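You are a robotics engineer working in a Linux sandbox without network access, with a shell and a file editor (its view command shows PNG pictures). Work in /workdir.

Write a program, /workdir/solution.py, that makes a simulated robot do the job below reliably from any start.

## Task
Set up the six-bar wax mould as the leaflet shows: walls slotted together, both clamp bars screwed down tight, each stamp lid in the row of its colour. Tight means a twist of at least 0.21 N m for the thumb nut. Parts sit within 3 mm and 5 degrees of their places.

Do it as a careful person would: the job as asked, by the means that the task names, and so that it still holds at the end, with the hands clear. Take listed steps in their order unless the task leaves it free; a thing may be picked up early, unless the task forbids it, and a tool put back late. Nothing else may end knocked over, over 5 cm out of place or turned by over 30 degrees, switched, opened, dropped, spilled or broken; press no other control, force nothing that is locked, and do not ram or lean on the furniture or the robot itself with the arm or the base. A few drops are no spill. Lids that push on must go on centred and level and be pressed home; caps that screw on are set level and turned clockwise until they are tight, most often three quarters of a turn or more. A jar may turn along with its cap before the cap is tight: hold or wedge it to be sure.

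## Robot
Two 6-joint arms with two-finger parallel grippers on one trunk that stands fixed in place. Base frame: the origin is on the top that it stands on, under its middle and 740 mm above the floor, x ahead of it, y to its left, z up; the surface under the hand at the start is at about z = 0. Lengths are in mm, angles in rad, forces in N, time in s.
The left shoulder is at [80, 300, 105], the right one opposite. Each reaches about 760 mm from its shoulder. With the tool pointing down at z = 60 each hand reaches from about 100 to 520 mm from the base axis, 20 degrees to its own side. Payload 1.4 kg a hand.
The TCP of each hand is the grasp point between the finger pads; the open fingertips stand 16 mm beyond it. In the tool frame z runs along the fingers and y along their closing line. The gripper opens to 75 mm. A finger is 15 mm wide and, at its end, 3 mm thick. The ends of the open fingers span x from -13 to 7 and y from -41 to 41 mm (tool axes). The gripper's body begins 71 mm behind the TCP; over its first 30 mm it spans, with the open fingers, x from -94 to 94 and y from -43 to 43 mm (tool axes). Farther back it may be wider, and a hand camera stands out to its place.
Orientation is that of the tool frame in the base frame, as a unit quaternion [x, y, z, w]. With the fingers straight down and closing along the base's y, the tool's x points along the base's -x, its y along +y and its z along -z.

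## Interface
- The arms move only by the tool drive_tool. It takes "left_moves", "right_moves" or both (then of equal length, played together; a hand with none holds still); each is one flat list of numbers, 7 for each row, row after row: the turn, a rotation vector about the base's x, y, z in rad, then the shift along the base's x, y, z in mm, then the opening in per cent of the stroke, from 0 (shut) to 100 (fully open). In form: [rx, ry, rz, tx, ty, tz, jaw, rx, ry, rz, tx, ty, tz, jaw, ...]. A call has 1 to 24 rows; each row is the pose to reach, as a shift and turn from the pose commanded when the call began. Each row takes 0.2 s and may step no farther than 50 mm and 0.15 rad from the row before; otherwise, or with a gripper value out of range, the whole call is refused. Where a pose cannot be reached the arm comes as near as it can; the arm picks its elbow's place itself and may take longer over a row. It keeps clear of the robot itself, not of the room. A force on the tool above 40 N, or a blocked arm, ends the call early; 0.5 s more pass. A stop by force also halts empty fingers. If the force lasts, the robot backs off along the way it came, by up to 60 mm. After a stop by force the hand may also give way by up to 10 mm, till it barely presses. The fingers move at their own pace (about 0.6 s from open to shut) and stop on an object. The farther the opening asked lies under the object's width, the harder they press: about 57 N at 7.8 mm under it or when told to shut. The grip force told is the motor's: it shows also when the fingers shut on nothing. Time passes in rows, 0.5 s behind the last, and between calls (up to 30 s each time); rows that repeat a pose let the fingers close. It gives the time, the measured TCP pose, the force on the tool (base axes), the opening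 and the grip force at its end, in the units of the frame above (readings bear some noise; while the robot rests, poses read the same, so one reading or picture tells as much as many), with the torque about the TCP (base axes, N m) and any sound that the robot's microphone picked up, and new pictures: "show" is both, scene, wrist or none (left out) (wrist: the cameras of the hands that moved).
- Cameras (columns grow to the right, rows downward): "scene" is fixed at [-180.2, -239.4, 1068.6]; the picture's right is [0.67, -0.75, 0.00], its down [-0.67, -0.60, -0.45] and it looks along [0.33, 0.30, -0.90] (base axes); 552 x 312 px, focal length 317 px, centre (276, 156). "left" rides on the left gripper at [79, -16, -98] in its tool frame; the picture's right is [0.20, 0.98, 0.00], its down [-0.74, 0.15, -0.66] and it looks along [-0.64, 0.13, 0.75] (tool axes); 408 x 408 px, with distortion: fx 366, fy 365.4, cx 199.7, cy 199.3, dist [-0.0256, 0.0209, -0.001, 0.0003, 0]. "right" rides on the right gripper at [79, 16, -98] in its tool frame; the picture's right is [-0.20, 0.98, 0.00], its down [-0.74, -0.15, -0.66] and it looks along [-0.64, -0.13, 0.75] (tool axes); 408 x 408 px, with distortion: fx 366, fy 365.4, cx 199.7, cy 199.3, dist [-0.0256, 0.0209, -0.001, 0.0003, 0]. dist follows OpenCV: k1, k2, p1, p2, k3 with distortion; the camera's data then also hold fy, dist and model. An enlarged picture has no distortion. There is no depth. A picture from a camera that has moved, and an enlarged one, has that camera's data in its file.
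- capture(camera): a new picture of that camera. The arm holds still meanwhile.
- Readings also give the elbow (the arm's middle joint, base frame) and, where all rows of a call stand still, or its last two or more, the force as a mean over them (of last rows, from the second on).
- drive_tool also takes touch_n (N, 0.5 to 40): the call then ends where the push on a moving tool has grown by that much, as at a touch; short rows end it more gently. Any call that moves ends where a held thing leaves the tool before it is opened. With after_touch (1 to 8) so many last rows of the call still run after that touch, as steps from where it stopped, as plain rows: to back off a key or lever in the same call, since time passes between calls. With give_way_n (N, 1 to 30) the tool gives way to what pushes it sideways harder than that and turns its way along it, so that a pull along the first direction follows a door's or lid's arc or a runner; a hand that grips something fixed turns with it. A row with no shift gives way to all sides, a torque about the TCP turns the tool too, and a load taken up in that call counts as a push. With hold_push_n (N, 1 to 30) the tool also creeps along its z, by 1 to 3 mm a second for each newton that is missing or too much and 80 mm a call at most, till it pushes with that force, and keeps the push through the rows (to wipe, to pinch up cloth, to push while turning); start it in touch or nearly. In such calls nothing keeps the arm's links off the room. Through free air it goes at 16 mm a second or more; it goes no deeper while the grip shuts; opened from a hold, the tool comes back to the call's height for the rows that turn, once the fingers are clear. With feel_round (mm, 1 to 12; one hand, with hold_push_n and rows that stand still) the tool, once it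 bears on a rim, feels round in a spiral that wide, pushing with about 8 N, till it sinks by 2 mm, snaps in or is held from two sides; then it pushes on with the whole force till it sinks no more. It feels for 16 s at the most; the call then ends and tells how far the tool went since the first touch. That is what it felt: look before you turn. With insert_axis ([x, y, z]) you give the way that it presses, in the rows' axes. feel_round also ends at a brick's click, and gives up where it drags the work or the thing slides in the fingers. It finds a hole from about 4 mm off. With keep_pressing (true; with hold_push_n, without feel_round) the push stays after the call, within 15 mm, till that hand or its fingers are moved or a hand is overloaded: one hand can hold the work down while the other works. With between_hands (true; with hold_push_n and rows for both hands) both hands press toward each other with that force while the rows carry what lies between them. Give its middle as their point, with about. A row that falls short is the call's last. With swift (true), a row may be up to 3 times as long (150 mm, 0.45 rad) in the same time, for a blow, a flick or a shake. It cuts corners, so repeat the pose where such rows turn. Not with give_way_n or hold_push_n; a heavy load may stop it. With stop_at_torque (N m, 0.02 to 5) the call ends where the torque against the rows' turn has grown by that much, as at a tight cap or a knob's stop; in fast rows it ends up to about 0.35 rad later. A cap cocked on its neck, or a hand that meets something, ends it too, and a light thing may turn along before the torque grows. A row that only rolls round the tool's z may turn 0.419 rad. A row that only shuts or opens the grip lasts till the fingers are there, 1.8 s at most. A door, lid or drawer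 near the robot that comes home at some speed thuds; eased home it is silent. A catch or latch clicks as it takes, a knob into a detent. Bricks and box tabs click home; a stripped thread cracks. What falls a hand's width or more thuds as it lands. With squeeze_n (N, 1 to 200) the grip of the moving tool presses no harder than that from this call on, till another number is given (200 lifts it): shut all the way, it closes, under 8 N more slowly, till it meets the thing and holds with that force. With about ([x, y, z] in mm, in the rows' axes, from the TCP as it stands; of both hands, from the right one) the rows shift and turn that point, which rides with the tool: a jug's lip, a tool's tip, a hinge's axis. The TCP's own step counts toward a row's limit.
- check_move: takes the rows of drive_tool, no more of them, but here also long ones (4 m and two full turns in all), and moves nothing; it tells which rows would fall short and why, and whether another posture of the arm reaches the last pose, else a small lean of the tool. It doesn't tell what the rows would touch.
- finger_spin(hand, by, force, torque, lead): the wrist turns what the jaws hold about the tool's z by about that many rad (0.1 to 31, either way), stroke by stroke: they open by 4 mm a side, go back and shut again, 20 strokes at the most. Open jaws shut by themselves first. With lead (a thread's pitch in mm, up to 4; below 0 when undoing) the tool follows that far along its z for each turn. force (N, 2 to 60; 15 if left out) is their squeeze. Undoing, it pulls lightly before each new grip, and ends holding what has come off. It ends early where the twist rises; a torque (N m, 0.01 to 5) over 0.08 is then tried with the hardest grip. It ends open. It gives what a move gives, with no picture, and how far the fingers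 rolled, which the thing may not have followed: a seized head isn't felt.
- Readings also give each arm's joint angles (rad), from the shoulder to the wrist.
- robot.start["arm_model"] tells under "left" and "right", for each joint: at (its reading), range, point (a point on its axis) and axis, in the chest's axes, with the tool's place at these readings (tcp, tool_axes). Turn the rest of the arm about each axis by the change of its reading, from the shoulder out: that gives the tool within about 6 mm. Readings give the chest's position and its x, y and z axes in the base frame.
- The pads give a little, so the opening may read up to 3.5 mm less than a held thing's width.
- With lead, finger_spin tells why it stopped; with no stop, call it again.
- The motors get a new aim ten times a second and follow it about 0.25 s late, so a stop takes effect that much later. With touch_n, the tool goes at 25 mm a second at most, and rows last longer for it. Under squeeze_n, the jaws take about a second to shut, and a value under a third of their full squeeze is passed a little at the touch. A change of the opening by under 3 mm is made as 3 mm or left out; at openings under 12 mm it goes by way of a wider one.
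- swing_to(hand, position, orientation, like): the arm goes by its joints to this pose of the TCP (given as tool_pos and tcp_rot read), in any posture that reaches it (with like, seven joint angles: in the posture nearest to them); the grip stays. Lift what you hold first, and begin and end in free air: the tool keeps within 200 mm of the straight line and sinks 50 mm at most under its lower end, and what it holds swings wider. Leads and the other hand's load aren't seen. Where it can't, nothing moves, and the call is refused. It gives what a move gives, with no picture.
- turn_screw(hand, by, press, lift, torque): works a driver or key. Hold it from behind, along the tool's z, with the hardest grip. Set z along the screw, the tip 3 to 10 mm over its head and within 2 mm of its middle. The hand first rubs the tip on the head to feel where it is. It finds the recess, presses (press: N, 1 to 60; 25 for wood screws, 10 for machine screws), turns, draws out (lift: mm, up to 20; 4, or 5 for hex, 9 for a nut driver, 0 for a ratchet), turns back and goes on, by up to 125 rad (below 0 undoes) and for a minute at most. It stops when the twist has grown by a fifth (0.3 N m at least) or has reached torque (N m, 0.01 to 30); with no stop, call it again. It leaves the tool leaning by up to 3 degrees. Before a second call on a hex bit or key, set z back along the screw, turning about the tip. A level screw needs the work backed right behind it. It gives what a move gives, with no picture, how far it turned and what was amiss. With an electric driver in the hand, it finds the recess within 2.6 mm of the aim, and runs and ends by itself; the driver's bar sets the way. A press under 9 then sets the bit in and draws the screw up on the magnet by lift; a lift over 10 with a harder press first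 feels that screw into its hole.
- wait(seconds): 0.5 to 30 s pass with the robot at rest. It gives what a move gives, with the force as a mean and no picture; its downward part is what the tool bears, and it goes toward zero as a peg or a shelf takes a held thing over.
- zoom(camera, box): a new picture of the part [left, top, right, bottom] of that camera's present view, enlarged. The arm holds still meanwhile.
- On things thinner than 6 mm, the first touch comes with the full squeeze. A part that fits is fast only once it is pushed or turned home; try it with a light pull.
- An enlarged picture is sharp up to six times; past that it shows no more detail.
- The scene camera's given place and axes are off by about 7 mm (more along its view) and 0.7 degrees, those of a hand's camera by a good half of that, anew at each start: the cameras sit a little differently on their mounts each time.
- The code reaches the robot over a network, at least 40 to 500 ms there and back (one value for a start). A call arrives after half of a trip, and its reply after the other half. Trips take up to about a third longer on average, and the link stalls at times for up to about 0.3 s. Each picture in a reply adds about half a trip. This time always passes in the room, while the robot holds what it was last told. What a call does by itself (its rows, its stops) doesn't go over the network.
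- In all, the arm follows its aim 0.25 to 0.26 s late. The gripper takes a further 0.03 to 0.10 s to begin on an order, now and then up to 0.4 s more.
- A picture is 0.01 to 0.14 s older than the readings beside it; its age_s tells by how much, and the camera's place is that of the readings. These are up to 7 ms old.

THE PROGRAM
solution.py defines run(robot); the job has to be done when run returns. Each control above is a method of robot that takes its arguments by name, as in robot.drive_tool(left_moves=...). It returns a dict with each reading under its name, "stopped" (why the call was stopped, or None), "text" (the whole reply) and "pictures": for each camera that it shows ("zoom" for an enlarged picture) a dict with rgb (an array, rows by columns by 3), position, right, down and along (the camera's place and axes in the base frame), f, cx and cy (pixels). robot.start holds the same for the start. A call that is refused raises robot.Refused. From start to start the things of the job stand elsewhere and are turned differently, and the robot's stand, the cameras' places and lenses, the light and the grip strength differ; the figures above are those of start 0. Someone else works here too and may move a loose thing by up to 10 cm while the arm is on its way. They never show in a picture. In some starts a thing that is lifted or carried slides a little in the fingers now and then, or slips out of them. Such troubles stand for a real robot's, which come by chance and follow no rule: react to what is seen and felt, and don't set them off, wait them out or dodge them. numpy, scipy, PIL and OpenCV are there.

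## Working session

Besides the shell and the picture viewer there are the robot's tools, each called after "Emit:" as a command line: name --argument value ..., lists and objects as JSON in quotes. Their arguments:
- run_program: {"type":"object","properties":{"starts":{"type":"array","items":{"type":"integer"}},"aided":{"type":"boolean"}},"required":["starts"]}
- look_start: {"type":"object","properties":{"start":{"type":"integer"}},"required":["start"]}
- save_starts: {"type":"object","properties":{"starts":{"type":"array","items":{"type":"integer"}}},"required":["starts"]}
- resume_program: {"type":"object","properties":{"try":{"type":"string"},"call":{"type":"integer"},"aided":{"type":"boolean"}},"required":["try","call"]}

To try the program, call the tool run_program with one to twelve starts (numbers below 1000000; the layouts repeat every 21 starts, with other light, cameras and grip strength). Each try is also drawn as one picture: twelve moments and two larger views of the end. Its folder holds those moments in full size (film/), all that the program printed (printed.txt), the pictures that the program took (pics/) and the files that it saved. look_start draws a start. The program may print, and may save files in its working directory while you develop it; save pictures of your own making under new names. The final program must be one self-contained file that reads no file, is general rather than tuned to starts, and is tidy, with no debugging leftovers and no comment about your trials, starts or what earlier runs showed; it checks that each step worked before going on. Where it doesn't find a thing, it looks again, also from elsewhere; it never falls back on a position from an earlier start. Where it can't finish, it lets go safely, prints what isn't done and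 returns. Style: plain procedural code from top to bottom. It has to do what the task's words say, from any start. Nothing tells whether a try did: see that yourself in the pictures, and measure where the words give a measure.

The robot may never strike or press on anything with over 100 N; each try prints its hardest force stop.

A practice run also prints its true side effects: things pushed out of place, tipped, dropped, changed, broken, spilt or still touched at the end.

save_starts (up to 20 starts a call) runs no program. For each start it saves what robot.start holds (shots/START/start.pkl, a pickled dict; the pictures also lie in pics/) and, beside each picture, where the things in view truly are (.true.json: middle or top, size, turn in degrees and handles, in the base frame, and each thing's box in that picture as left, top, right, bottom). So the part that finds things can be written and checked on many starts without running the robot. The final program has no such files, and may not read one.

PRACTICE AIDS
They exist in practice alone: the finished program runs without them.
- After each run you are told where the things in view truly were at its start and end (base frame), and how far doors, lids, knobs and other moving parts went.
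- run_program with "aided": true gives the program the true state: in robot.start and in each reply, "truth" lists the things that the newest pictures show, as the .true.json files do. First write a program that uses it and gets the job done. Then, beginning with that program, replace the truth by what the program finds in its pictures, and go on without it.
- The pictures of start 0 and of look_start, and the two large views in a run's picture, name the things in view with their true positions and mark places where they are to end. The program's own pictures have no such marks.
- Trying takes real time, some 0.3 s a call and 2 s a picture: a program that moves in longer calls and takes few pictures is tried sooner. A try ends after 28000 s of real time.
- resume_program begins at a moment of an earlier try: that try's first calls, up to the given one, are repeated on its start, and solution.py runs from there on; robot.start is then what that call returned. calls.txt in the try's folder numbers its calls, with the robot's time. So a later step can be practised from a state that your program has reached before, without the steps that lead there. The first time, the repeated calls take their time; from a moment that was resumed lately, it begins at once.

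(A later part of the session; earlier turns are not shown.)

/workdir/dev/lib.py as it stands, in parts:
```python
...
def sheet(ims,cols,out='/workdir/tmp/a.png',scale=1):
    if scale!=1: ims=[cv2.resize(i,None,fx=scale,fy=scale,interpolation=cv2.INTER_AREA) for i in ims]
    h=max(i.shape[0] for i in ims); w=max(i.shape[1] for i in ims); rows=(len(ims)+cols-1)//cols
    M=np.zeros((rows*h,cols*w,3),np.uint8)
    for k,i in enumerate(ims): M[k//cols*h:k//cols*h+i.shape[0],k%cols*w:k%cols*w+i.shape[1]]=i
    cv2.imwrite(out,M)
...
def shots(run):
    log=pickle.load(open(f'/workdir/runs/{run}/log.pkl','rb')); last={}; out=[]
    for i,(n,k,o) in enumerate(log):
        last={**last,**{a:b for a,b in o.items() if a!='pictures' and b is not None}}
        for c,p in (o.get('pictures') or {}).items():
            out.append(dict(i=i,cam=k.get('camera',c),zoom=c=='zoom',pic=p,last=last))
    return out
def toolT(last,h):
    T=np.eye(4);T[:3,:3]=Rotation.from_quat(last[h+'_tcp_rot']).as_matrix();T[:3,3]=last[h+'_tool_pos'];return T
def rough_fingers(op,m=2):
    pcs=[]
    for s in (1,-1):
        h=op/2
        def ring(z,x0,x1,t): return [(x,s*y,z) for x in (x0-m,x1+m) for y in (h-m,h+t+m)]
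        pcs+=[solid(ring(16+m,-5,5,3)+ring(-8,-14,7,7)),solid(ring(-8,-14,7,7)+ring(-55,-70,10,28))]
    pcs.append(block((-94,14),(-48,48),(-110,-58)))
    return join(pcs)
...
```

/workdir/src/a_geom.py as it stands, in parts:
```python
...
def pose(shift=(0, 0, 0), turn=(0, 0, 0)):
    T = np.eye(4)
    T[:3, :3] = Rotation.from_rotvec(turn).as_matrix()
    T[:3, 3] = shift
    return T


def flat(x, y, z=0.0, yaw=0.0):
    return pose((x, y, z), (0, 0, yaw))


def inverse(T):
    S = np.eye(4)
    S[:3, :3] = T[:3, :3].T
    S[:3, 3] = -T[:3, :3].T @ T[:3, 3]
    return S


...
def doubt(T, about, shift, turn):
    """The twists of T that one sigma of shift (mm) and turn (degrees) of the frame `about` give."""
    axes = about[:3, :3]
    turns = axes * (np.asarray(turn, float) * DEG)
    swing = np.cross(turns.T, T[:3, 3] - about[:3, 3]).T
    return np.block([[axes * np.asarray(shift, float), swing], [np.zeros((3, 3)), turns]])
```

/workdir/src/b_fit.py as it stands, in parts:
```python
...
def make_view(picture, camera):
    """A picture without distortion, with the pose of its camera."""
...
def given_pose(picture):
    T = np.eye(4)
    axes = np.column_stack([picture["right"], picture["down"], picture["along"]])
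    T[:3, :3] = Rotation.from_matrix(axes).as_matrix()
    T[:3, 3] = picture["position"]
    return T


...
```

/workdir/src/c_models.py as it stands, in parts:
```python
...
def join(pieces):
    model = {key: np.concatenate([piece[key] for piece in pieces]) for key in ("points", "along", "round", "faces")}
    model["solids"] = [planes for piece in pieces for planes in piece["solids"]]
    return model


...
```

Emit:
run_program --starts '[11]'

```text
start 11: the program ran to its end; ended at 206 s after 285 calls; force stops 0; side effects: none; picture: runs/010_start11/film.png
truly, at the start (base frame, mm): long mould wall middle [376.0, 212.0, 21.0], turned 0.0 degrees; long mould wall middle [376.0, 248.0, 21.0], turned 0.0 degrees; long mould wall middle [376.0, 284.0, 21.0], turned 0.0 degrees; short mould wall middle [346.0, 503.0, 14.0], turned -144.0 degrees; short mould wall middle [376.0, 356.0, 18.0], turned 0.0 degrees; short mould wall middle [376.0, 392.0, 18.0], turned 0.0 degrees; short mould wall middle [376.0, 428.0, 18.0], turned 0.0 degrees; clamp bar middle [109.0, 67.0, 6.0], turned -98.0 degrees; clamp bar middle [221.0, -10.0, 6.0], turned -103.0 degrees; stamp lid middle [498.0, -257.0, 16.0], turned -98.0 degrees; stamp lid middle [244.0, -432.0, 16.0], turned 156.0 degrees; stamp lid middle [486.0, -500.0, 16.0], turned -20.0 degrees; stamp lid middle [254.0, -243.0, 16.0], turned 14.0 degrees; stamp lid middle [407.0, -236.0, 16.0], turned -82.0 degrees; stamp lid middle [368.0, -369.0, 16.0], turned -42.0 degrees; thumb nut middle [116.0, -184.0, 9.0], turned 134.0 degrees
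truly, at the end (base frame, mm): long mould wall middle [376.0, 212.0, 21.0], turned 0.0 degrees; long mould wall middle [376.0, 248.0, 21.0], turned 0.0 degrees; long mould wall middle [376.0, 284.0, 21.0], turned 0.0 degrees; short mould wall middle [346.0, 503.0, 14.0], turned -144.0 degrees; short mould wall middle [376.0, 356.0, 18.0], turned 0.0 degrees; short mould wall middle [376.0, 392.0, 18.0], turned 0.0 degrees; short mould wall middle [376.0, 428.0, 18.0], turned 0.0 degrees; clamp bar middle [109.0, 67.0, 6.0], turned -98.0 degrees; clamp bar middle [221.0, -10.0, 6.0], turned -103.0 degrees; stamp lid middle [498.0, -257.0, 16.0], turned -98.0 degrees; stamp lid middle [244.0, -432.0, 16.0], turned 156.0 degrees; stamp lid middle [486.0, -500.0, 16.0], turned -20.0 degrees; stamp lid middle [254.0, -243.0, 16.0], turned 14.0 degrees; stamp lid middle [407.0, -236.0, 16.0], turned -82.0 degrees; stamp lid middle [368.0, -369.0, 16.0], turned -42.0 degrees; thumb nut middle [116.0, -184.0, 9.0], turned 134.0 degrees
1 right err [ 1.1  1.7 -1.9] [ 0.32  0.56 -0.09] F [1.4, 1.2, 0.2] q [-0.023, 0.152, 0.0, 1.571, 1.428, 1.566, -0.545]
2 left err [-1.4  6.1  1.7] [ 0.29 -0.2   0.82] F [-5.4, 3.0, -3.0] q [0.539, 0.48, 0.0, 1.185, 1.323, 1.494, -0.487]
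3 left err [ 0.8 -0.2  3.6] [ 0.08 -0.13 -0.22] F [-1.8, 0.6, 0.6] q [0.651, 0.55, 0.0, 1.197, 1.152, 1.271, -0.888]
4 left err [ 1.9 -1.9  1.8] [-0.25 -0.46 -0.24] F [-0.3, 1.2, 1.2] q [0.651, 0.552, 0.0, 1.204, 1.138, 1.269, -0.887]
```

```bash
cd /workdir; cat > tmp/t8.py <<'E'
exec(open('/workdir/dev/lib.py').read())
run='010_start11'; S=shots(run); log=pickle.load(open(f'/workdir/runs/{run}/log.pkl','rb'))
S=[s for s in S if s['i']>0]
sheet([cv2.resize(np.clip((s['pic']['rgb'][:,:,::-1]/255.)**.6*255,0,255).astype(np.uint8),None,fx=1.2,fy=1.2) for s in (S[0],S[1],S[2],S[4])],4)
G=flat(400,0); rel=None; cmd=np.zeros(6); T0=None
for s in S[5:]:
    T=toolT(s['last'],'left'); v=make_view(s['pic'],given_pose(s['pic'])); v['blind']=[(rough_fingers(75),T)]
    r=fit([v],MODELS['plate'],G,doubt(G,T@pose((-20,0,-100)),[5,5,5],[2,2,2]) if T0 is None else doubt(G,G,[1.5]*3,[.3]*3))
    G=r['T']; true=flat(400,0)@inverse(r['T'])@v['T']
    if T0 is None: T0=T; mount=inverse(v['T'])@T; t0=true@mount
    else:
        k=log[s['i']-1][1].get('left_moves')
        if k: cmd+=np.r_[k[-4:-1],k[-7:-4]]
    sc=np.array([1,1,1,57.3,57.3,57.3]); f=lambda x:' '.join('%5.1f'%a for a in x[:3])+' '+' '.join('%5.2f'%a for a in x[3:])
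    print('%5.1f %5.1f %5.1f %5.2f'%(*cmd[:3],cmd[5]*57.3),'|',f(gap(T0,T)*sc),'|',f(gap(t0,true@mount)*sc))
E
python3 tmp/t8.py | awk 'NR<34 || NR%2==0 || NR>128'
```

```text
  0.0   0.0   0.0  0.00 |   0.0   0.0   0.0  0.00  0.00  0.00 |   0.0   0.0   0.0  0.00  0.00  0.00
  1.0   0.0   0.0  0.00 |   0.3   0.0  -0.7 -0.08  0.08 -0.02 |   0.5  -0.5  -0.6  0.07  0.07 -0.01
  2.0   0.0   0.0  0.00 |   2.2  -0.5  -1.2 -0.08  0.11  0.14 |   1.7  -1.4  -1.5  0.08  0.06 -0.04
  3.0   0.0   0.0  0.00 |   2.5  -0.5  -1.1  0.08  0.08 -0.02 |   2.0  -1.6  -1.3  0.11  0.09 -0.10
  4.0   0.0   0.0  0.00 |   2.7  -1.1  -1.0  0.00  0.00  0.00 |   2.6  -2.0  -0.9  0.07  0.02 -0.11
  5.0   0.0   0.0  0.00 |   4.1  -1.2  -1.3  0.08  0.08 -0.02 |   3.3  -2.5  -1.2  0.13  0.06 -0.18
  6.0   0.0   0.0  0.00 |   5.4  -1.8  -0.5  0.00  0.00  0.00 |   4.4  -3.4  -0.4  0.06 -0.05 -0.21
  7.0   0.0   0.0  0.00 |   5.8  -1.5  -0.7 -0.00 -0.19 -0.13 |   4.6  -3.4  -0.6  0.07 -0.07 -0.32
  8.0   0.0   0.0  0.00 |   7.2  -2.1  -1.1  0.08 -0.11 -0.14 |   5.9  -4.3  -1.1  0.11 -0.04 -0.39
  9.0   0.0   0.0  0.00 |   8.1  -2.7  -1.9  0.08 -0.11 -0.14 |   6.9  -4.8  -1.7  0.09 -0.05 -0.46
  8.0   0.0   0.0  0.00 |   8.0  -2.8  -1.8  0.08 -0.11 -0.14 |   6.9  -4.8  -1.7  0.10 -0.06 -0.44
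  7.0   0.0   0.0  0.00 |   8.0  -2.9  -1.8 -0.10 -0.13 -0.22 |   7.0  -4.8  -1.7  0.10 -0.06 -0.44
  6.0   0.0   0.0  0.00 |   7.6  -2.9  -1.7  0.08  0.05 -0.17 |   6.8  -4.7  -1.8  0.12  0.01 -0.44
  5.0   0.0   0.0  0.00 |   7.8  -2.6  -1.7  0.08  0.05 -0.17 |   6.8  -4.6  -1.8  0.14  0.00 -0.44
  4.0   0.0   0.0  0.00 |   5.8  -2.1  -4.2  0.16  0.45 -0.25 |   5.0  -4.0  -4.2  0.26  0.48 -0.47
  3.0   0.0   0.0  0.00 |   4.7  -1.2  -6.5  0.40  0.71 -0.14 |   3.6  -3.0  -6.8  0.51  0.79 -0.48
  2.0   0.0   0.0  0.00 |   3.3  -0.8  -8.4  0.58  1.02 -0.28 |   2.5  -2.2  -8.8  0.70  1.05 -0.48
  1.0   0.0   0.0  0.00 |   2.3  -1.2  -8.6  0.58  1.02 -0.28 |   2.1  -1.8  -9.2  0.76  1.14 -0.48
  0.0   0.0   0.0  0.00 |   0.9  -0.1  -9.6  0.74  1.17 -0.31 |   0.7  -0.7 -10.2  0.80  1.23 -0.51
 -1.0   0.0   0.0  0.00 |   0.2   0.0  -9.5  0.66  1.10 -0.30 |   0.3  -0.4 -10.0  0.78  1.22 -0.49
 -2.0   0.0   0.0  0.00 |  -1.0   0.6  -8.8  0.59  1.16 -0.39 |  -0.7   0.3  -9.5  0.73  1.16 -0.50
 -3.0   0.0   0.0  0.00 |  -1.0   0.6  -8.8  0.59  1.16 -0.39 |  -0.8   0.3  -9.5  0.74  1.15 -0.50
 -4.0   0.0   0.0  0.00 |  -2.0   0.7  -8.3  0.59  1.16 -0.39 |  -1.4   0.5  -8.9  0.69  1.14 -0.44
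 -5.0   0.0   0.0  0.00 |  -2.8   1.2  -8.8  0.58  1.02 -0.28 |  -2.4   1.2  -9.4  0.67  1.13 -0.42
 -6.0   0.0   0.0  0.00 |  -3.6   0.5  -9.5  0.59  1.16 -0.39 |  -3.1   0.5 -10.1  0.66  1.16 -0.42
 -7.0   0.0   0.0  0.00 |  -4.8   1.2  -8.7  0.48  1.08 -0.38 |  -4.4   1.1  -9.4  0.62  1.13 -0.40
 -6.0   0.0   0.0  0.00 |  -4.5   1.6  -9.0  0.50  1.10 -0.30 |  -4.4   1.0  -9.5  0.61  1.12 -0.42
 -5.0   0.0   0.0  0.00 |  -4.7   1.3  -8.7  0.42  1.02 -0.28 |  -4.5   0.9  -9.4  0.58  1.10 -0.42
 -4.0   0.0   0.0  0.00 |  -4.0   1.0  -8.0  0.34  0.94 -0.27 |  -3.8   0.5  -8.4  0.48  0.96 -0.42
 -3.0   0.0   0.0  0.00 |  -3.9   0.9  -7.9  0.34  0.94 -0.27 |  -3.8   0.4  -8.3  0.46  0.95 -0.43
 -2.0   0.0   0.0  0.00 |  -2.8   0.6  -6.9  0.26  0.70 -0.22 |  -3.1  -0.1  -7.3  0.35  0.79 -0.42
 -1.0   0.0   0.0  0.00 |  -0.6  -0.5  -3.4 -0.16  0.29 -0.22 |  -0.9  -1.8  -3.2 -0.06  0.25 -0.42
 -1.0   1.0   0.0  0.00 |  -0.3  -0.1  -3.3 -0.09  0.22 -0.13 |  -0.9  -1.8  -3.2 -0.08  0.23 -0.42
 -1.0   2.0   0.0  0.00 |   0.1  -0.2  -3.0 -0.09  0.22 -0.13 |  -0.9  -1.9  -3.2 -0.07  0.23 -0.43
 -1.0   4.0   0.0  0.00 |  -0.2   0.6  -3.8  0.00  0.32 -0.06 |  -1.4  -1.3  -3.9  0.02  0.37 -0.42
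 -1.0   6.0   0.0  0.00 |  -1.0   2.8  -5.8  0.24  0.59  0.05 |  -2.2   0.7  -6.3  0.31  0.72 -0.38
 -1.0   8.0   0.0  0.00 |  -1.2   5.5  -8.2  0.50  0.97 -0.11 |  -2.7   3.3  -8.7  0.62  1.04 -0.37
 -1.0  10.0   0.0  0.00 |  -1.1   5.9  -8.2  0.58  1.05 -0.12 |  -2.6   3.8  -8.9  0.63  1.06 -0.36
 -1.0   8.0   0.0  0.00 |  -1.3   5.8  -8.2  0.58  1.05 -0.12 |  -2.5   3.9  -8.9  0.63  1.07 -0.35
 -1.0   6.0   0.0  0.00 |  -1.2   5.9  -8.0  0.50  0.97 -0.11 |  -2.5   4.0  -8.8  0.61  1.07 -0.35
 -1.0   4.0   0.0  0.00 |  -1.0   4.2  -6.8  0.40  0.71 -0.14 |  -1.3   3.1  -7.0  0.39  0.79 -0.35
 -1.0   2.0   0.0  0.00 |  -0.3   2.4  -5.1  0.08  0.37 -0.24 |  -0.2   2.1  -5.3  0.20  0.50 -0.35
 -1.0   0.0   0.0  0.00 |   1.6   0.1  -1.5 -0.25  0.00 -0.41 |   1.9   0.2  -1.4 -0.22 -0.05 -0.37
 -1.0  -2.0   0.0  0.00 |   0.8  -0.8  -1.4 -0.33 -0.08 -0.40 |   1.2  -0.7  -1.4 -0.23 -0.00 -0.41
 -1.0  -4.0   0.0  0.00 |   1.0  -3.1  -1.9 -0.33  0.08 -0.43 |   1.4  -3.1  -1.7 -0.25  0.05 -0.39
 -1.0  -6.0   0.0  0.00 |   1.1  -5.1  -1.8 -0.33  0.08 -0.43 |   1.6  -5.0  -1.9 -0.27  0.06 -0.40
 -1.0  -4.0   0.0  0.00 |   1.3  -4.9  -1.7 -0.33  0.08 -0.43 |   1.6  -5.1  -1.9 -0.27  0.07 -0.42
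 -1.0  -2.0   0.0  0.00 |   0.6  -4.0  -2.9 -0.17  0.11 -0.27 |   0.8  -4.6  -3.0 -0.16  0.22 -0.46
 -1.0   0.0   0.0  0.00 |   0.2  -2.8  -4.4  0.00  0.45 -0.25 |  -0.3  -3.8  -4.7  0.05  0.52 -0.45
 -1.0   0.0   2.0  0.00 |   0.3  -2.5  -4.4  0.00  0.45 -0.25 |  -0.4  -3.7  -4.7  0.05  0.51 -0.46
 -1.0   0.0   4.0  0.00 |  -1.1  -1.5  -4.2  0.24  0.68 -0.30 |  -1.4  -2.9  -4.7  0.24  0.78 -0.46
 -1.0   0.0   6.0  0.00 |  -2.0  -0.9  -3.3  0.24  0.87 -0.17 |  -2.4  -2.1  -3.8  0.37  1.00 -0.47
 -1.0   0.0   8.0  0.00 |  -1.6  -0.7  -0.8  0.24  0.87 -0.17 |  -2.2  -2.2  -1.1  0.32  0.95 -0.45
 -1.0   0.0  10.0  0.00 |  -0.5  -1.3   4.2  0.00  0.64 -0.12 |  -1.2  -2.9   3.8  0.12  0.70 -0.45
 -1.0   0.0   8.0  0.00 |  -0.5  -1.4   4.1  0.00  0.64 -0.12 |  -1.3  -2.9   3.8  0.12  0.69 -0.44
 -1.0   0.0   6.0  0.00 |  -0.6  -1.1   2.0  0.08  0.68 -0.30 |  -1.5  -2.8   1.6  0.18  0.71 -0.45
 -1.0   0.0   4.0  0.00 |  -0.5  -1.6   0.6  0.00  0.64 -0.12 |  -1.1  -3.0   0.2  0.10  0.67 -0.47
 -1.0   0.0   2.0  0.00 |  -0.8  -0.9  -1.7  0.16  0.79 -0.16 |  -1.6  -2.7  -2.1  0.21  0.80 -0.45
 -1.0   0.0   0.0  0.00 |  -1.3  -0.8  -4.3  0.16  0.95 -0.19 |  -2.0  -2.3  -4.4  0.32  0.93 -0.44
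 -1.0   0.0  -2.0  0.00 |  -0.8  -1.6  -5.5  0.07  0.54 -0.19 |  -1.2  -3.0  -5.6  0.16  0.72 -0.46
 -1.0   0.0  -4.0  0.00 |  -1.0  -1.4  -8.4  0.18  0.78 -0.23 |  -1.6  -2.7  -8.7  0.22  0.81 -0.46
 -1.0   0.0  -6.0  0.00 |  -1.1  -1.7 -11.0  0.16  0.76 -0.31 |  -1.7  -2.5 -11.2  0.26  0.86 -0.44
 -1.0   0.0  -4.0  0.00 |  -1.0  -1.4 -10.9  0.16  0.79 -0.16 |  -1.8  -2.5 -11.1  0.26  0.86 -0.44
 -1.0   0.0  -2.0  0.00 |  -1.6  -1.2 -10.7  0.24  0.87 -0.17 |  -2.2  -2.2 -11.1  0.33  0.96 -0.44
 -1.0   0.0   0.0  0.00 |  -1.0  -1.3  -7.3  0.07  0.70 -0.22 |  -1.6  -2.7  -7.7  0.22  0.81 -0.43
 -1.0   0.0   0.0  0.46 |  -1.7  -1.6  -5.8  0.16  0.86  0.16 |  -1.8  -2.7  -6.2  0.20  0.92 -0.14
 -1.0   0.0   0.0  0.92 |  -0.9  -2.1  -5.8  0.00  0.86  0.16 |  -1.1  -3.2  -5.9  0.05  0.80  0.02
 -1.0   0.0   0.0  1.38 |  -1.3  -2.2  -5.6  0.00  0.98  0.80 |  -1.6  -3.3  -5.8  0.06  1.00  0.57
 -1.0   0.0   0.0  1.83 |  -1.0  -2.9  -6.5 -0.17  0.93  1.39 |  -1.1  -3.9  -6.9 -0.04  1.00  1.19
 -1.0   0.0   0.0  2.29 |  -0.9  -2.6  -7.0 -0.17  0.93  1.39 |  -1.2  -3.9  -7.2  0.00  1.00  1.19
 -1.0   0.0   0.0  1.83 |  -0.9  -2.4  -6.9 -0.08  0.87  1.48 |  -1.3  -3.8  -7.2 -0.01  1.01  1.19
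 -1.0   0.0   0.0  1.38 |  -0.9  -2.4  -6.8 -0.08  0.87  1.48 |  -1.3  -3.7  -7.3 -0.01  1.02  1.19
 -1.0   0.0   0.0  0.92 |  -1.0  -2.6  -6.8 -0.17  0.90  1.23 |  -1.2  -3.7  -7.2 -0.02  0.96  1.07
 -1.0   0.0   0.0  0.46 |  -1.5  -0.7  -7.2  0.18  0.93  0.56 |  -2.2  -2.5  -7.3  0.24  1.05  0.38
 -1.0   0.0   0.0  0.00 |  -1.5  -1.5  -5.7  0.08  0.87  0.66 |  -1.9  -2.7  -6.0  0.18  0.97  0.35
 -1.0   0.0   0.0 -0.46 |  -1.3  -1.9  -5.6  0.08  0.75  0.02 |  -1.4  -2.7  -5.9  0.16  0.79 -0.15
 -1.0   0.0   0.0 -0.92 |  -2.0  -1.4  -4.0  0.16  0.73 -0.47 |  -1.9  -2.2  -4.2  0.28  0.76 -0.58
 -1.0   0.0   0.0 -1.38 |  -1.5  -1.4  -3.6  0.16  0.64 -0.95 |  -2.1  -2.7  -3.7  0.09  0.72 -1.21
 -1.0   0.0   0.0 -0.92 |  -1.4  -1.4  -3.6  0.16  0.64 -0.95 |  -2.0  -2.7  -3.6  0.08  0.71 -1.20
 -1.0   0.0   0.0 -0.46 |  -1.4  -1.6  -3.4  0.00  0.67 -0.79 |  -2.0  -2.8  -3.6  0.06  0.73 -1.08
 -1.0   0.0   0.0  0.00 |  -1.9  -2.2  -3.2  0.00  0.70 -0.63 |  -2.0  -2.9  -3.6  0.03  0.79 -0.85
 -0.3   1.6   0.7  0.00 |  -1.0  -0.4  -3.0  0.08  0.68 -0.30 |  -1.8  -1.9  -3.1  0.14  0.70 -0.56
 -2.9   3.5   1.6  0.00 |  -2.9   1.6  -3.2 -0.08  0.53 -0.27 |  -3.1   0.7  -3.4  0.00  0.59 -0.48
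 -4.0   4.6   2.3  0.00 |  -3.6   3.1   0.6 -0.09  0.35 -0.32 |  -3.6   2.5   0.6 -0.02  0.43 -0.38
 -3.4   4.7   3.4  0.00 |  -3.7   3.0  -2.1 -0.01  0.62 -0.20 |  -4.5   1.5  -2.2 -0.02  0.71 -0.47
 -4.9   4.3   2.4  0.00 |  -5.3   3.1  -2.6 -0.01  0.62 -0.20 |  -5.7   1.8  -2.5  0.06  0.72 -0.42
 -3.7   4.4   1.8  0.00 |  -4.1   2.5  -1.1 -0.16  0.64 -0.12 |  -4.7   1.0  -1.3 -0.07  0.67 -0.30
 -5.2   3.9   1.8  0.00 |  -4.9   2.2  -3.6  0.08  0.56 -0.11 |  -5.7   0.9  -3.8  0.09  0.73 -0.32
 -5.8   6.5   3.9  0.00 |  -5.9   5.2  -1.8  0.08  0.56 -0.11 |  -6.0   4.4  -1.8  0.15  0.69 -0.26
 -5.8   6.5   3.9  0.00 |  -5.9   5.2  -1.7  0.00  0.64 -0.12 |  -6.0   4.4  -1.8  0.13  0.69 -0.26
```

View /workdir/tmp/a.png

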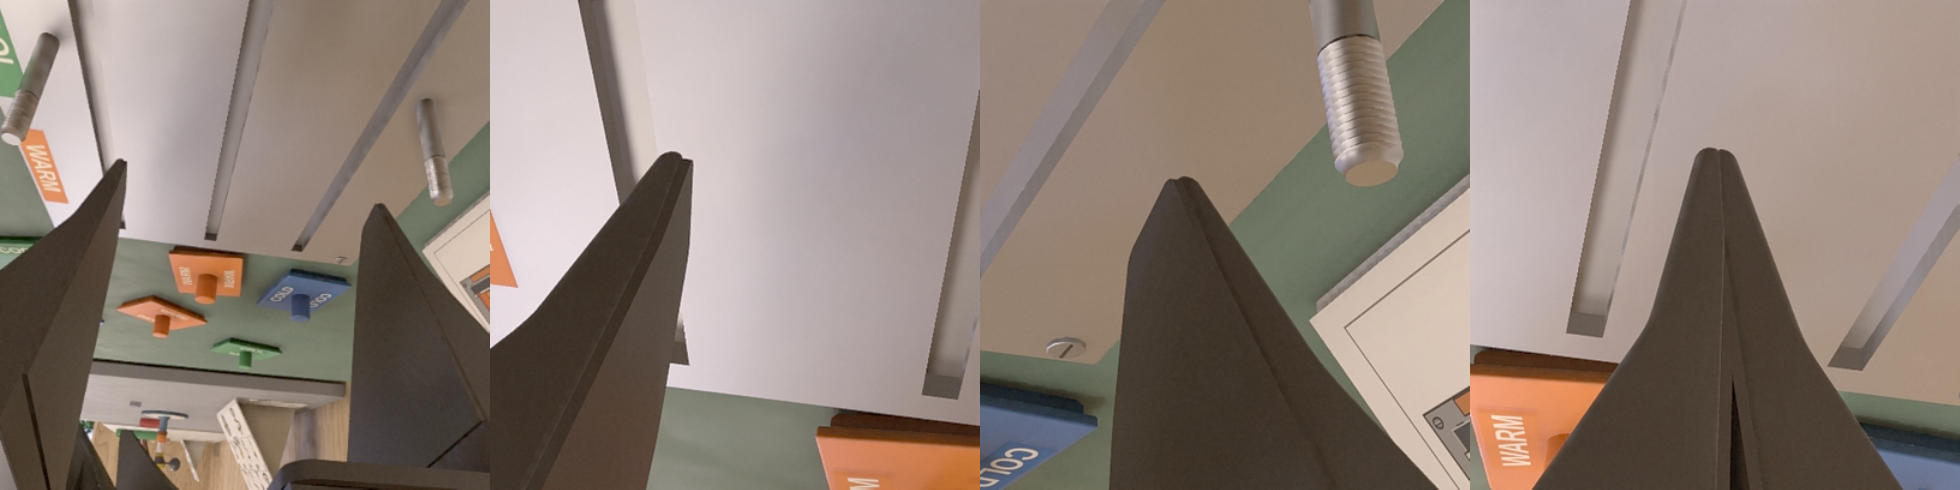

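```bash
cd /workdir; ls; ls src dev tmp runs; wc -l src/* dev/*.py; cat src/a_geom.py src/b_fit.py
```

```text
dev
pics
runs
shots
solution.py
src
start0
tmp
dev:
__pycache__
base.py
lib.py

runs:
002_start1
004_start11
005_start11
006_start11
007_start11
008_start11
009_start11
009_start7
010_start11

src:
a_geom.py
b_fit.py
c_models.py

tmp:
D.pkl
a.png
b.png
bp.py
fits.pkl
kin.py
lst.py
m0.png
m1.png
m2.png
mm.py
mont.py
t1.py
t2.py
t3.py
t4.py
t5.py
t6.py
t7.py
t8.py
   81 src/a_geom.py
  177 src/b_fit.py
  140 src/c_models.py
   54 dev/base.py
   59 dev/lib.py
  511 total
"""Sets up the six-bar wax mould: walls, clamp bars, thumb nuts, stamp lids.

Every part is found by fitting a model of its edges to the pictures. A held part and the mould
are fitted in the same picture of the hand's camera, and the hand is moved by their difference.
Lengths are in mm; a pose is a 4 x 4 matrix in the base frame.
"""
import cv2
import numpy as np
from scipy.ndimage import gaussian_filter1d
from scipy.optimize import least_squares
from scipy.spatial import ConvexHull
from scipy.spatial.transform import Rotation

DEG = np.pi / 180
UP = np.array([0.0, 0.0, 1.0])


# ---------------------------------------------------------------- poses

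def pose(shift=(0, 0, 0), turn=(0, 0, 0)):
    T = np.eye(4)
    T[:3, :3] = Rotation.from_rotvec(turn).as_matrix()
    T[:3, 3] = shift
    return T


def flat(x, y, z=0.0, yaw=0.0):
    return pose((x, y, z), (0, 0, yaw))


def inverse(T):
    S = np.eye(4)
    S[:3, :3] = T[:3, :3].T
    S[:3, 3] = -T[:3, :3].T @ T[:3, 3]
    return S


def carry(T, points):
    return np.asarray(points, float) @ T[:3, :3].T + T[:3, 3]


def nudge(T, twist):
    """Shifts T and turns it about its own origin, both in base axes."""
    S = pose(T[:3, 3] + twist[:3], twist[3:])
    S[:3, :3] = S[:3, :3] @ T[:3, :3]
    return S


def gap(A, B):
    """The twist that takes A to B."""
    turn = Rotation.from_matrix(B[:3, :3] @ A[:3, :3].T).as_rotvec()
    return np.concatenate([B[:3, 3] - A[:3, 3], turn])


def raised(T, height):
    return pose((0, 0, height)) @ T


def yaw_of(T):
    return np.arctan2(T[1, 0], T[0, 0])


def levelled(T, z):
    return flat(T[0, 3], T[1, 3], z, yaw_of(T))


def lean_of(T):
    return np.arccos(np.clip(T[2, 2], -1, 1))


def wrap(angle, period=2 * np.pi):
    return (angle + period / 2) % period - period / 2


def doubt(T, about, shift, turn):
    """The twists of T that one sigma of shift (mm) and turn (degrees) of the frame `about` give."""
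    axes = about[:3, :3]
    turns = axes * (np.asarray(turn, float) * DEG)
    swing = np.cross(turns.T, T[:3, 3] - about[:3, 3]).T
    return np.block([[axes * np.asarray(shift, float), swing], [np.zeros((3, 3)), turns]])


# ---------------------------------------------------------------- fitting a model to pictures

def make_view(picture, camera):
    """A picture without distortion, with the pose of its camera."""
    rgb = np.ascontiguousarray(picture["rgb"], dtype=np.uint8)
    f, centre = picture["f"], np.array([picture["cx"], picture["cy"]]) - 0.5
    if picture.get("dist") is not None:
        lens = np.array([[f, 0, centre[0]], [0, picture.get("fy", f), centre[1]], [0, 0, 1]])
        ideal = np.array([[f, 0, centre[0]], [0, f, centre[1]], [0, 0, 1]])
        maps = cv2.initUndistortRectifyMap(lens, np.asarray(picture["dist"], float), None, ideal,
                                           rgb.shape[1::-1], cv2.CV_32FC1)
        rgb = cv2.remap(rgb, *maps, cv2.INTER_CUBIC, borderMode=cv2.BORDER_REPLICATE)
    tone = 40 * np.log(cv2.GaussianBlur(rgb.astype(np.float32), (0, 0), 0.6) + 25)
    return {"rgb": rgb, "tone": tone, "f": f, "centre": centre, "T": camera,
            "size": np.array(rgb.shape[1::-1]), "blind": []}


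def given_pose(picture):
    T = np.eye(4)
    axes = np.column_stack([picture["right"], picture["down"], picture["along"]])
    T[:3, :3] = Rotation.from_matrix(axes).as_matrix()
    T[:3, 3] = picture["position"]
    return T


def project(view, points):
    local = carry(inverse(view["T"]), points)
    return local[..., :2] / np.maximum(local[..., 2:], 1e-3) * view["f"] + view["centre"]


def on_level(view, pixels, z):
    """Where the rays through these pixels meet the level z."""
    plane = (np.asarray(pixels, float) - view["centre"]) / view["f"]
    rays = np.concatenate([plane, np.ones_like(plane[..., :1])], -1) @ view["T"][:3, :3].T
    eye = view["T"][:3, 3]
    return eye + rays * (z - eye[2]) / np.minimum(rays[..., 2:], -1e-3)


def hidden(eye, points, bodies):
    """Which points lie behind one of the bodies, each a (model, pose)."""
    behind = np.zeros(len(points), bool)
    for model, T in bodies:
        back = inverse(T)
        start = carry(back, eye)
        rays = carry(back, points) - start
        for planes in model["solids"]:
            depth = -(planes[:, :3] @ start + planes[:, 3])
            rate = rays @ planes[:, :3].T
            cut = depth / np.where(np.abs(rate) < 1e-9, 1e-9, rate)
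            enters = np.where(rate < -1e-9, cut, 0).max(1, initial=0)
            leaves = np.where(rate > -1e-9, cut, 1).min(1, initial=1)
            behind |= enters < leaves
    return behind


def in_sight(view, points, bodies, border=3):
    pixels = project(view, points)
    seen = ((pixels > border) & (pixels < view["size"] - 1 - border)).all(1)
    seen &= carry(inverse(view["T"]), points)[:, 2] > 20
    seen[seen] = ~hidden(view["T"][:3, 3], points[seen], bodies + view["blind"])
    return seen


def edge_points(view, model, T, others, spacing):
    """Points on the edges that the view shows, about `spacing` pixels apart."""
    points, along = carry(T, model["points"]), model["along"] @ T[:3, :3].T
    sight = carry(inverse(T), view["T"][:3, 3]) - model["points"]
    facing = np.einsum("nij,nj->ni", model["faces"], sight) > 0
    shown = np.where(model["round"], facing[:, 0] != facing[:, 1], facing.any(1))
    stride = project(view, points + along) - project(view, points)
    length = np.linalg.norm(stride, axis=1) + 1e-9
    count = np.floor(np.cumsum(np.minimum(length / spacing, 1) * shown) + 1e-6)
    index = np.flatnonzero(np.diff(count, prepend=0) > 0)
    index = index[in_sight(view, points[index], [(model, T)] + others)]
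    return index, points[index], stride[index] / length[index, None]


def edge_search(view, model, T, others, reach, spacing):
    """For each edge point: the picture's edges across it, and how a twist of T moves it."""
    index, points, along = edge_points(view, model, T, others, spacing)
    steps = np.arange(-reach - 2, reach + 3, dtype=float)
    if not len(index):
        return np.zeros((0, 6)), np.zeros((0, len(steps) - 4)), np.zeros((0, len(steps) - 4)), index
    across = np.column_stack([-along[:, 1], along[:, 0]])
    lines = project(view, points)[:, None] + across[:, None] * steps[:, None]
    tone = 0
    for side in (-2, -1, 0, 1, 2):
        grid = (lines + side * along[:, None]).astype(np.float32)
        tone = tone + cv2.remap(view["tone"], grid, None, cv2.INTER_LINEAR, borderMode=cv2.BORDER_REPLICATE) / 5
    slope = np.linalg.norm(tone[:, 2:] - tone[:, :-2], axis=2) / 2
    before, here, after = slope[:, :-2], slope[:, 1:-1], slope[:, 2:]
    floor = 2 * np.quantile(slope, 0.3) + 0.15
    strength = np.maximum(here - floor, 0) * ((here >= before) & (here > after))
    strength = strength / (strength + floor + 0.8)
    place = steps[2:-2] + np.clip(0.5 * (after - before) / np.maximum(2 * here - before - after, 1e-6), -0.5, 0.5)
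    local = carry(inverse(view["T"]), points)
    lean = -(across * local[:, :2]).sum(1) / local[:, 2]
    pull = np.column_stack([across, lean]) * view["f"] / local[:, 2:] @ view["T"][:3, :3].T
    return np.hstack([pull, np.cross(points - T[:3, 3], pull)]), place, strength, index


def say_of(moves):
    """Weights that give the few edges across a long part a say beside the many along it."""
    leverage = np.einsum("ni,ni->n", moves @ np.linalg.inv(moves.T @ moves + 30 * np.eye(6)), moves) ** 0.6
    return leverage / leverage.sum()


def agreement(moves, strength, steps, blur):
    """For each of the steps, how well the moved edges meet the picture's."""
    reach = strength.shape[1] // 2
    field = np.pad(np.minimum(gaussian_filter1d(strength, blur, axis=1) * blur * 2.5, 0.8), ((0, 0), (1, 1)))
    at = np.clip(np.rint(steps @ moves.T) + reach + 1, 0, 2 * reach + 2).astype(int)
    return field[np.arange(len(moves)), at] @ say_of(moves)


def best_guess(moves, strength, start):
    """Searches all that the doubt allows for the pose whose edges meet most of the picture's."""
    random = np.random.default_rng(0)
    pool = np.vstack([start, 1.3 * random.standard_normal((1500, 6))])
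    scatter = np.sqrt((moves ** 2).sum(1).mean())
    stiffness, ways = np.linalg.eigh(moves.T @ moves / len(moves))
    for blur in np.geomspace(max(scatter / 3, 1.5), 1.0, 6):
        score = agreement(moves, strength, pool - start, blur) - 0.004 * (pool ** 2).sum(1)
        best = pool[np.argsort(-score)[:30]]
        stride = np.minimum(0.6 * blur / np.sqrt(np.maximum(stiffness, 1e-9)), 0.5)
        jumps = (random.standard_normal((600, 6)) * random.uniform(0.2, 1, (600, 1)) * stride) @ ways.T
        pool = np.vstack([best, np.repeat(best, 20, axis=0) + jumps])
    return best[0]


def best_slide(moves, strength, start, ways):
    """Searches along each of the ways, in which a long part slides without its long edges moving."""
    steps = np.vstack([np.outer(np.linspace(-5, 5, 301), way / np.linalg.norm(way)) for way in ways.T])
    score = agreement(moves, strength, steps, 1.0) - 0.002 * ((start + steps) ** 2).sum(1)
    return start + steps[np.argmax(score)]


def polish(moves, place, strength, start, widths):
    """Least squares on the nearest edges. Returns the result, its information and each point's weight."""
    z = start
    for width in np.repeat(widths, 3):
        miss = place - (moves @ (z - start))[:, None]
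        share = strength * np.exp(-0.5 * (miss / width) ** 2)
        share /= share.sum(1, keepdims=True) + 0.08
        weight = share.sum(1)
        sure = np.eye(6) + 0.7 * (moves.T * weight) @ moves
        z = z + np.linalg.solve(sure, 0.7 * moves.T @ (share * miss).sum(1) - z)
    return z, sure, weight


def fit(views, model, guess, doubts, others=()):
    """The model's pose in views of one camera. Returns it, with the share of edges met and its scatter."""
    spread, ways = np.linalg.eigh(doubts @ doubts.T + 1e-12 * np.eye(6))
    basis, z = ways * np.sqrt(np.abs(spread)), np.zeros(6)
    moves = edge_search(views[0], model, guess, list(others), 1, 10)[0] @ basis
    wide = int(np.clip(3 * np.quantile(np.linalg.norm(moves, axis=1), 0.8), 6, 70)) if len(moves) else 6
    stages = (("search", wide), ("search", max(wide // 3, 6)), ("rough", 6), ("slide", wide), ("rough", 6),
              ("near", 6), ("fine", 6))
    for stage, reach in stages:
        T = nudge(guess, basis @ z)
        used = views if stage in ("near", "fine") else views[:1]
        found = [edge_search(view, model, T, list(others), reach, 7 if stage == "search" else 5) for view in used]
        moves, place, strength = (np.vstack([part[k] for part in found]) for k in range(3))
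        moves = moves @ basis
        if len(moves) < 8:
            return {"T": guess, "met": 0.0, "count": 0, "cov": basis @ basis.T, "off": 0.0}
        if stage == "search":
            z = best_guess(moves, strength, z)
        elif stage == "slide":
            z = best_slide(moves, strength, z, np.linalg.solve(basis, np.vstack([T[:3, :2], np.zeros((3, 2))])))
        else:
            widths = {"rough": (2, 1.5, 1.2), "near": (2.5, 1.8, 1.3, 1), "fine": (1, 0.8, 0.8)}[stage]
            z, sure, weight = polish(moves, place, strength, z, widths)
    return {"T": nudge(guess, basis @ z), "met": float((weight > 0.5) @ say_of(moves)), "count": len(moves),
            "cov": basis @ np.linalg.inv(sure) @ basis.T, "off": float(np.linalg.norm(z))}
```

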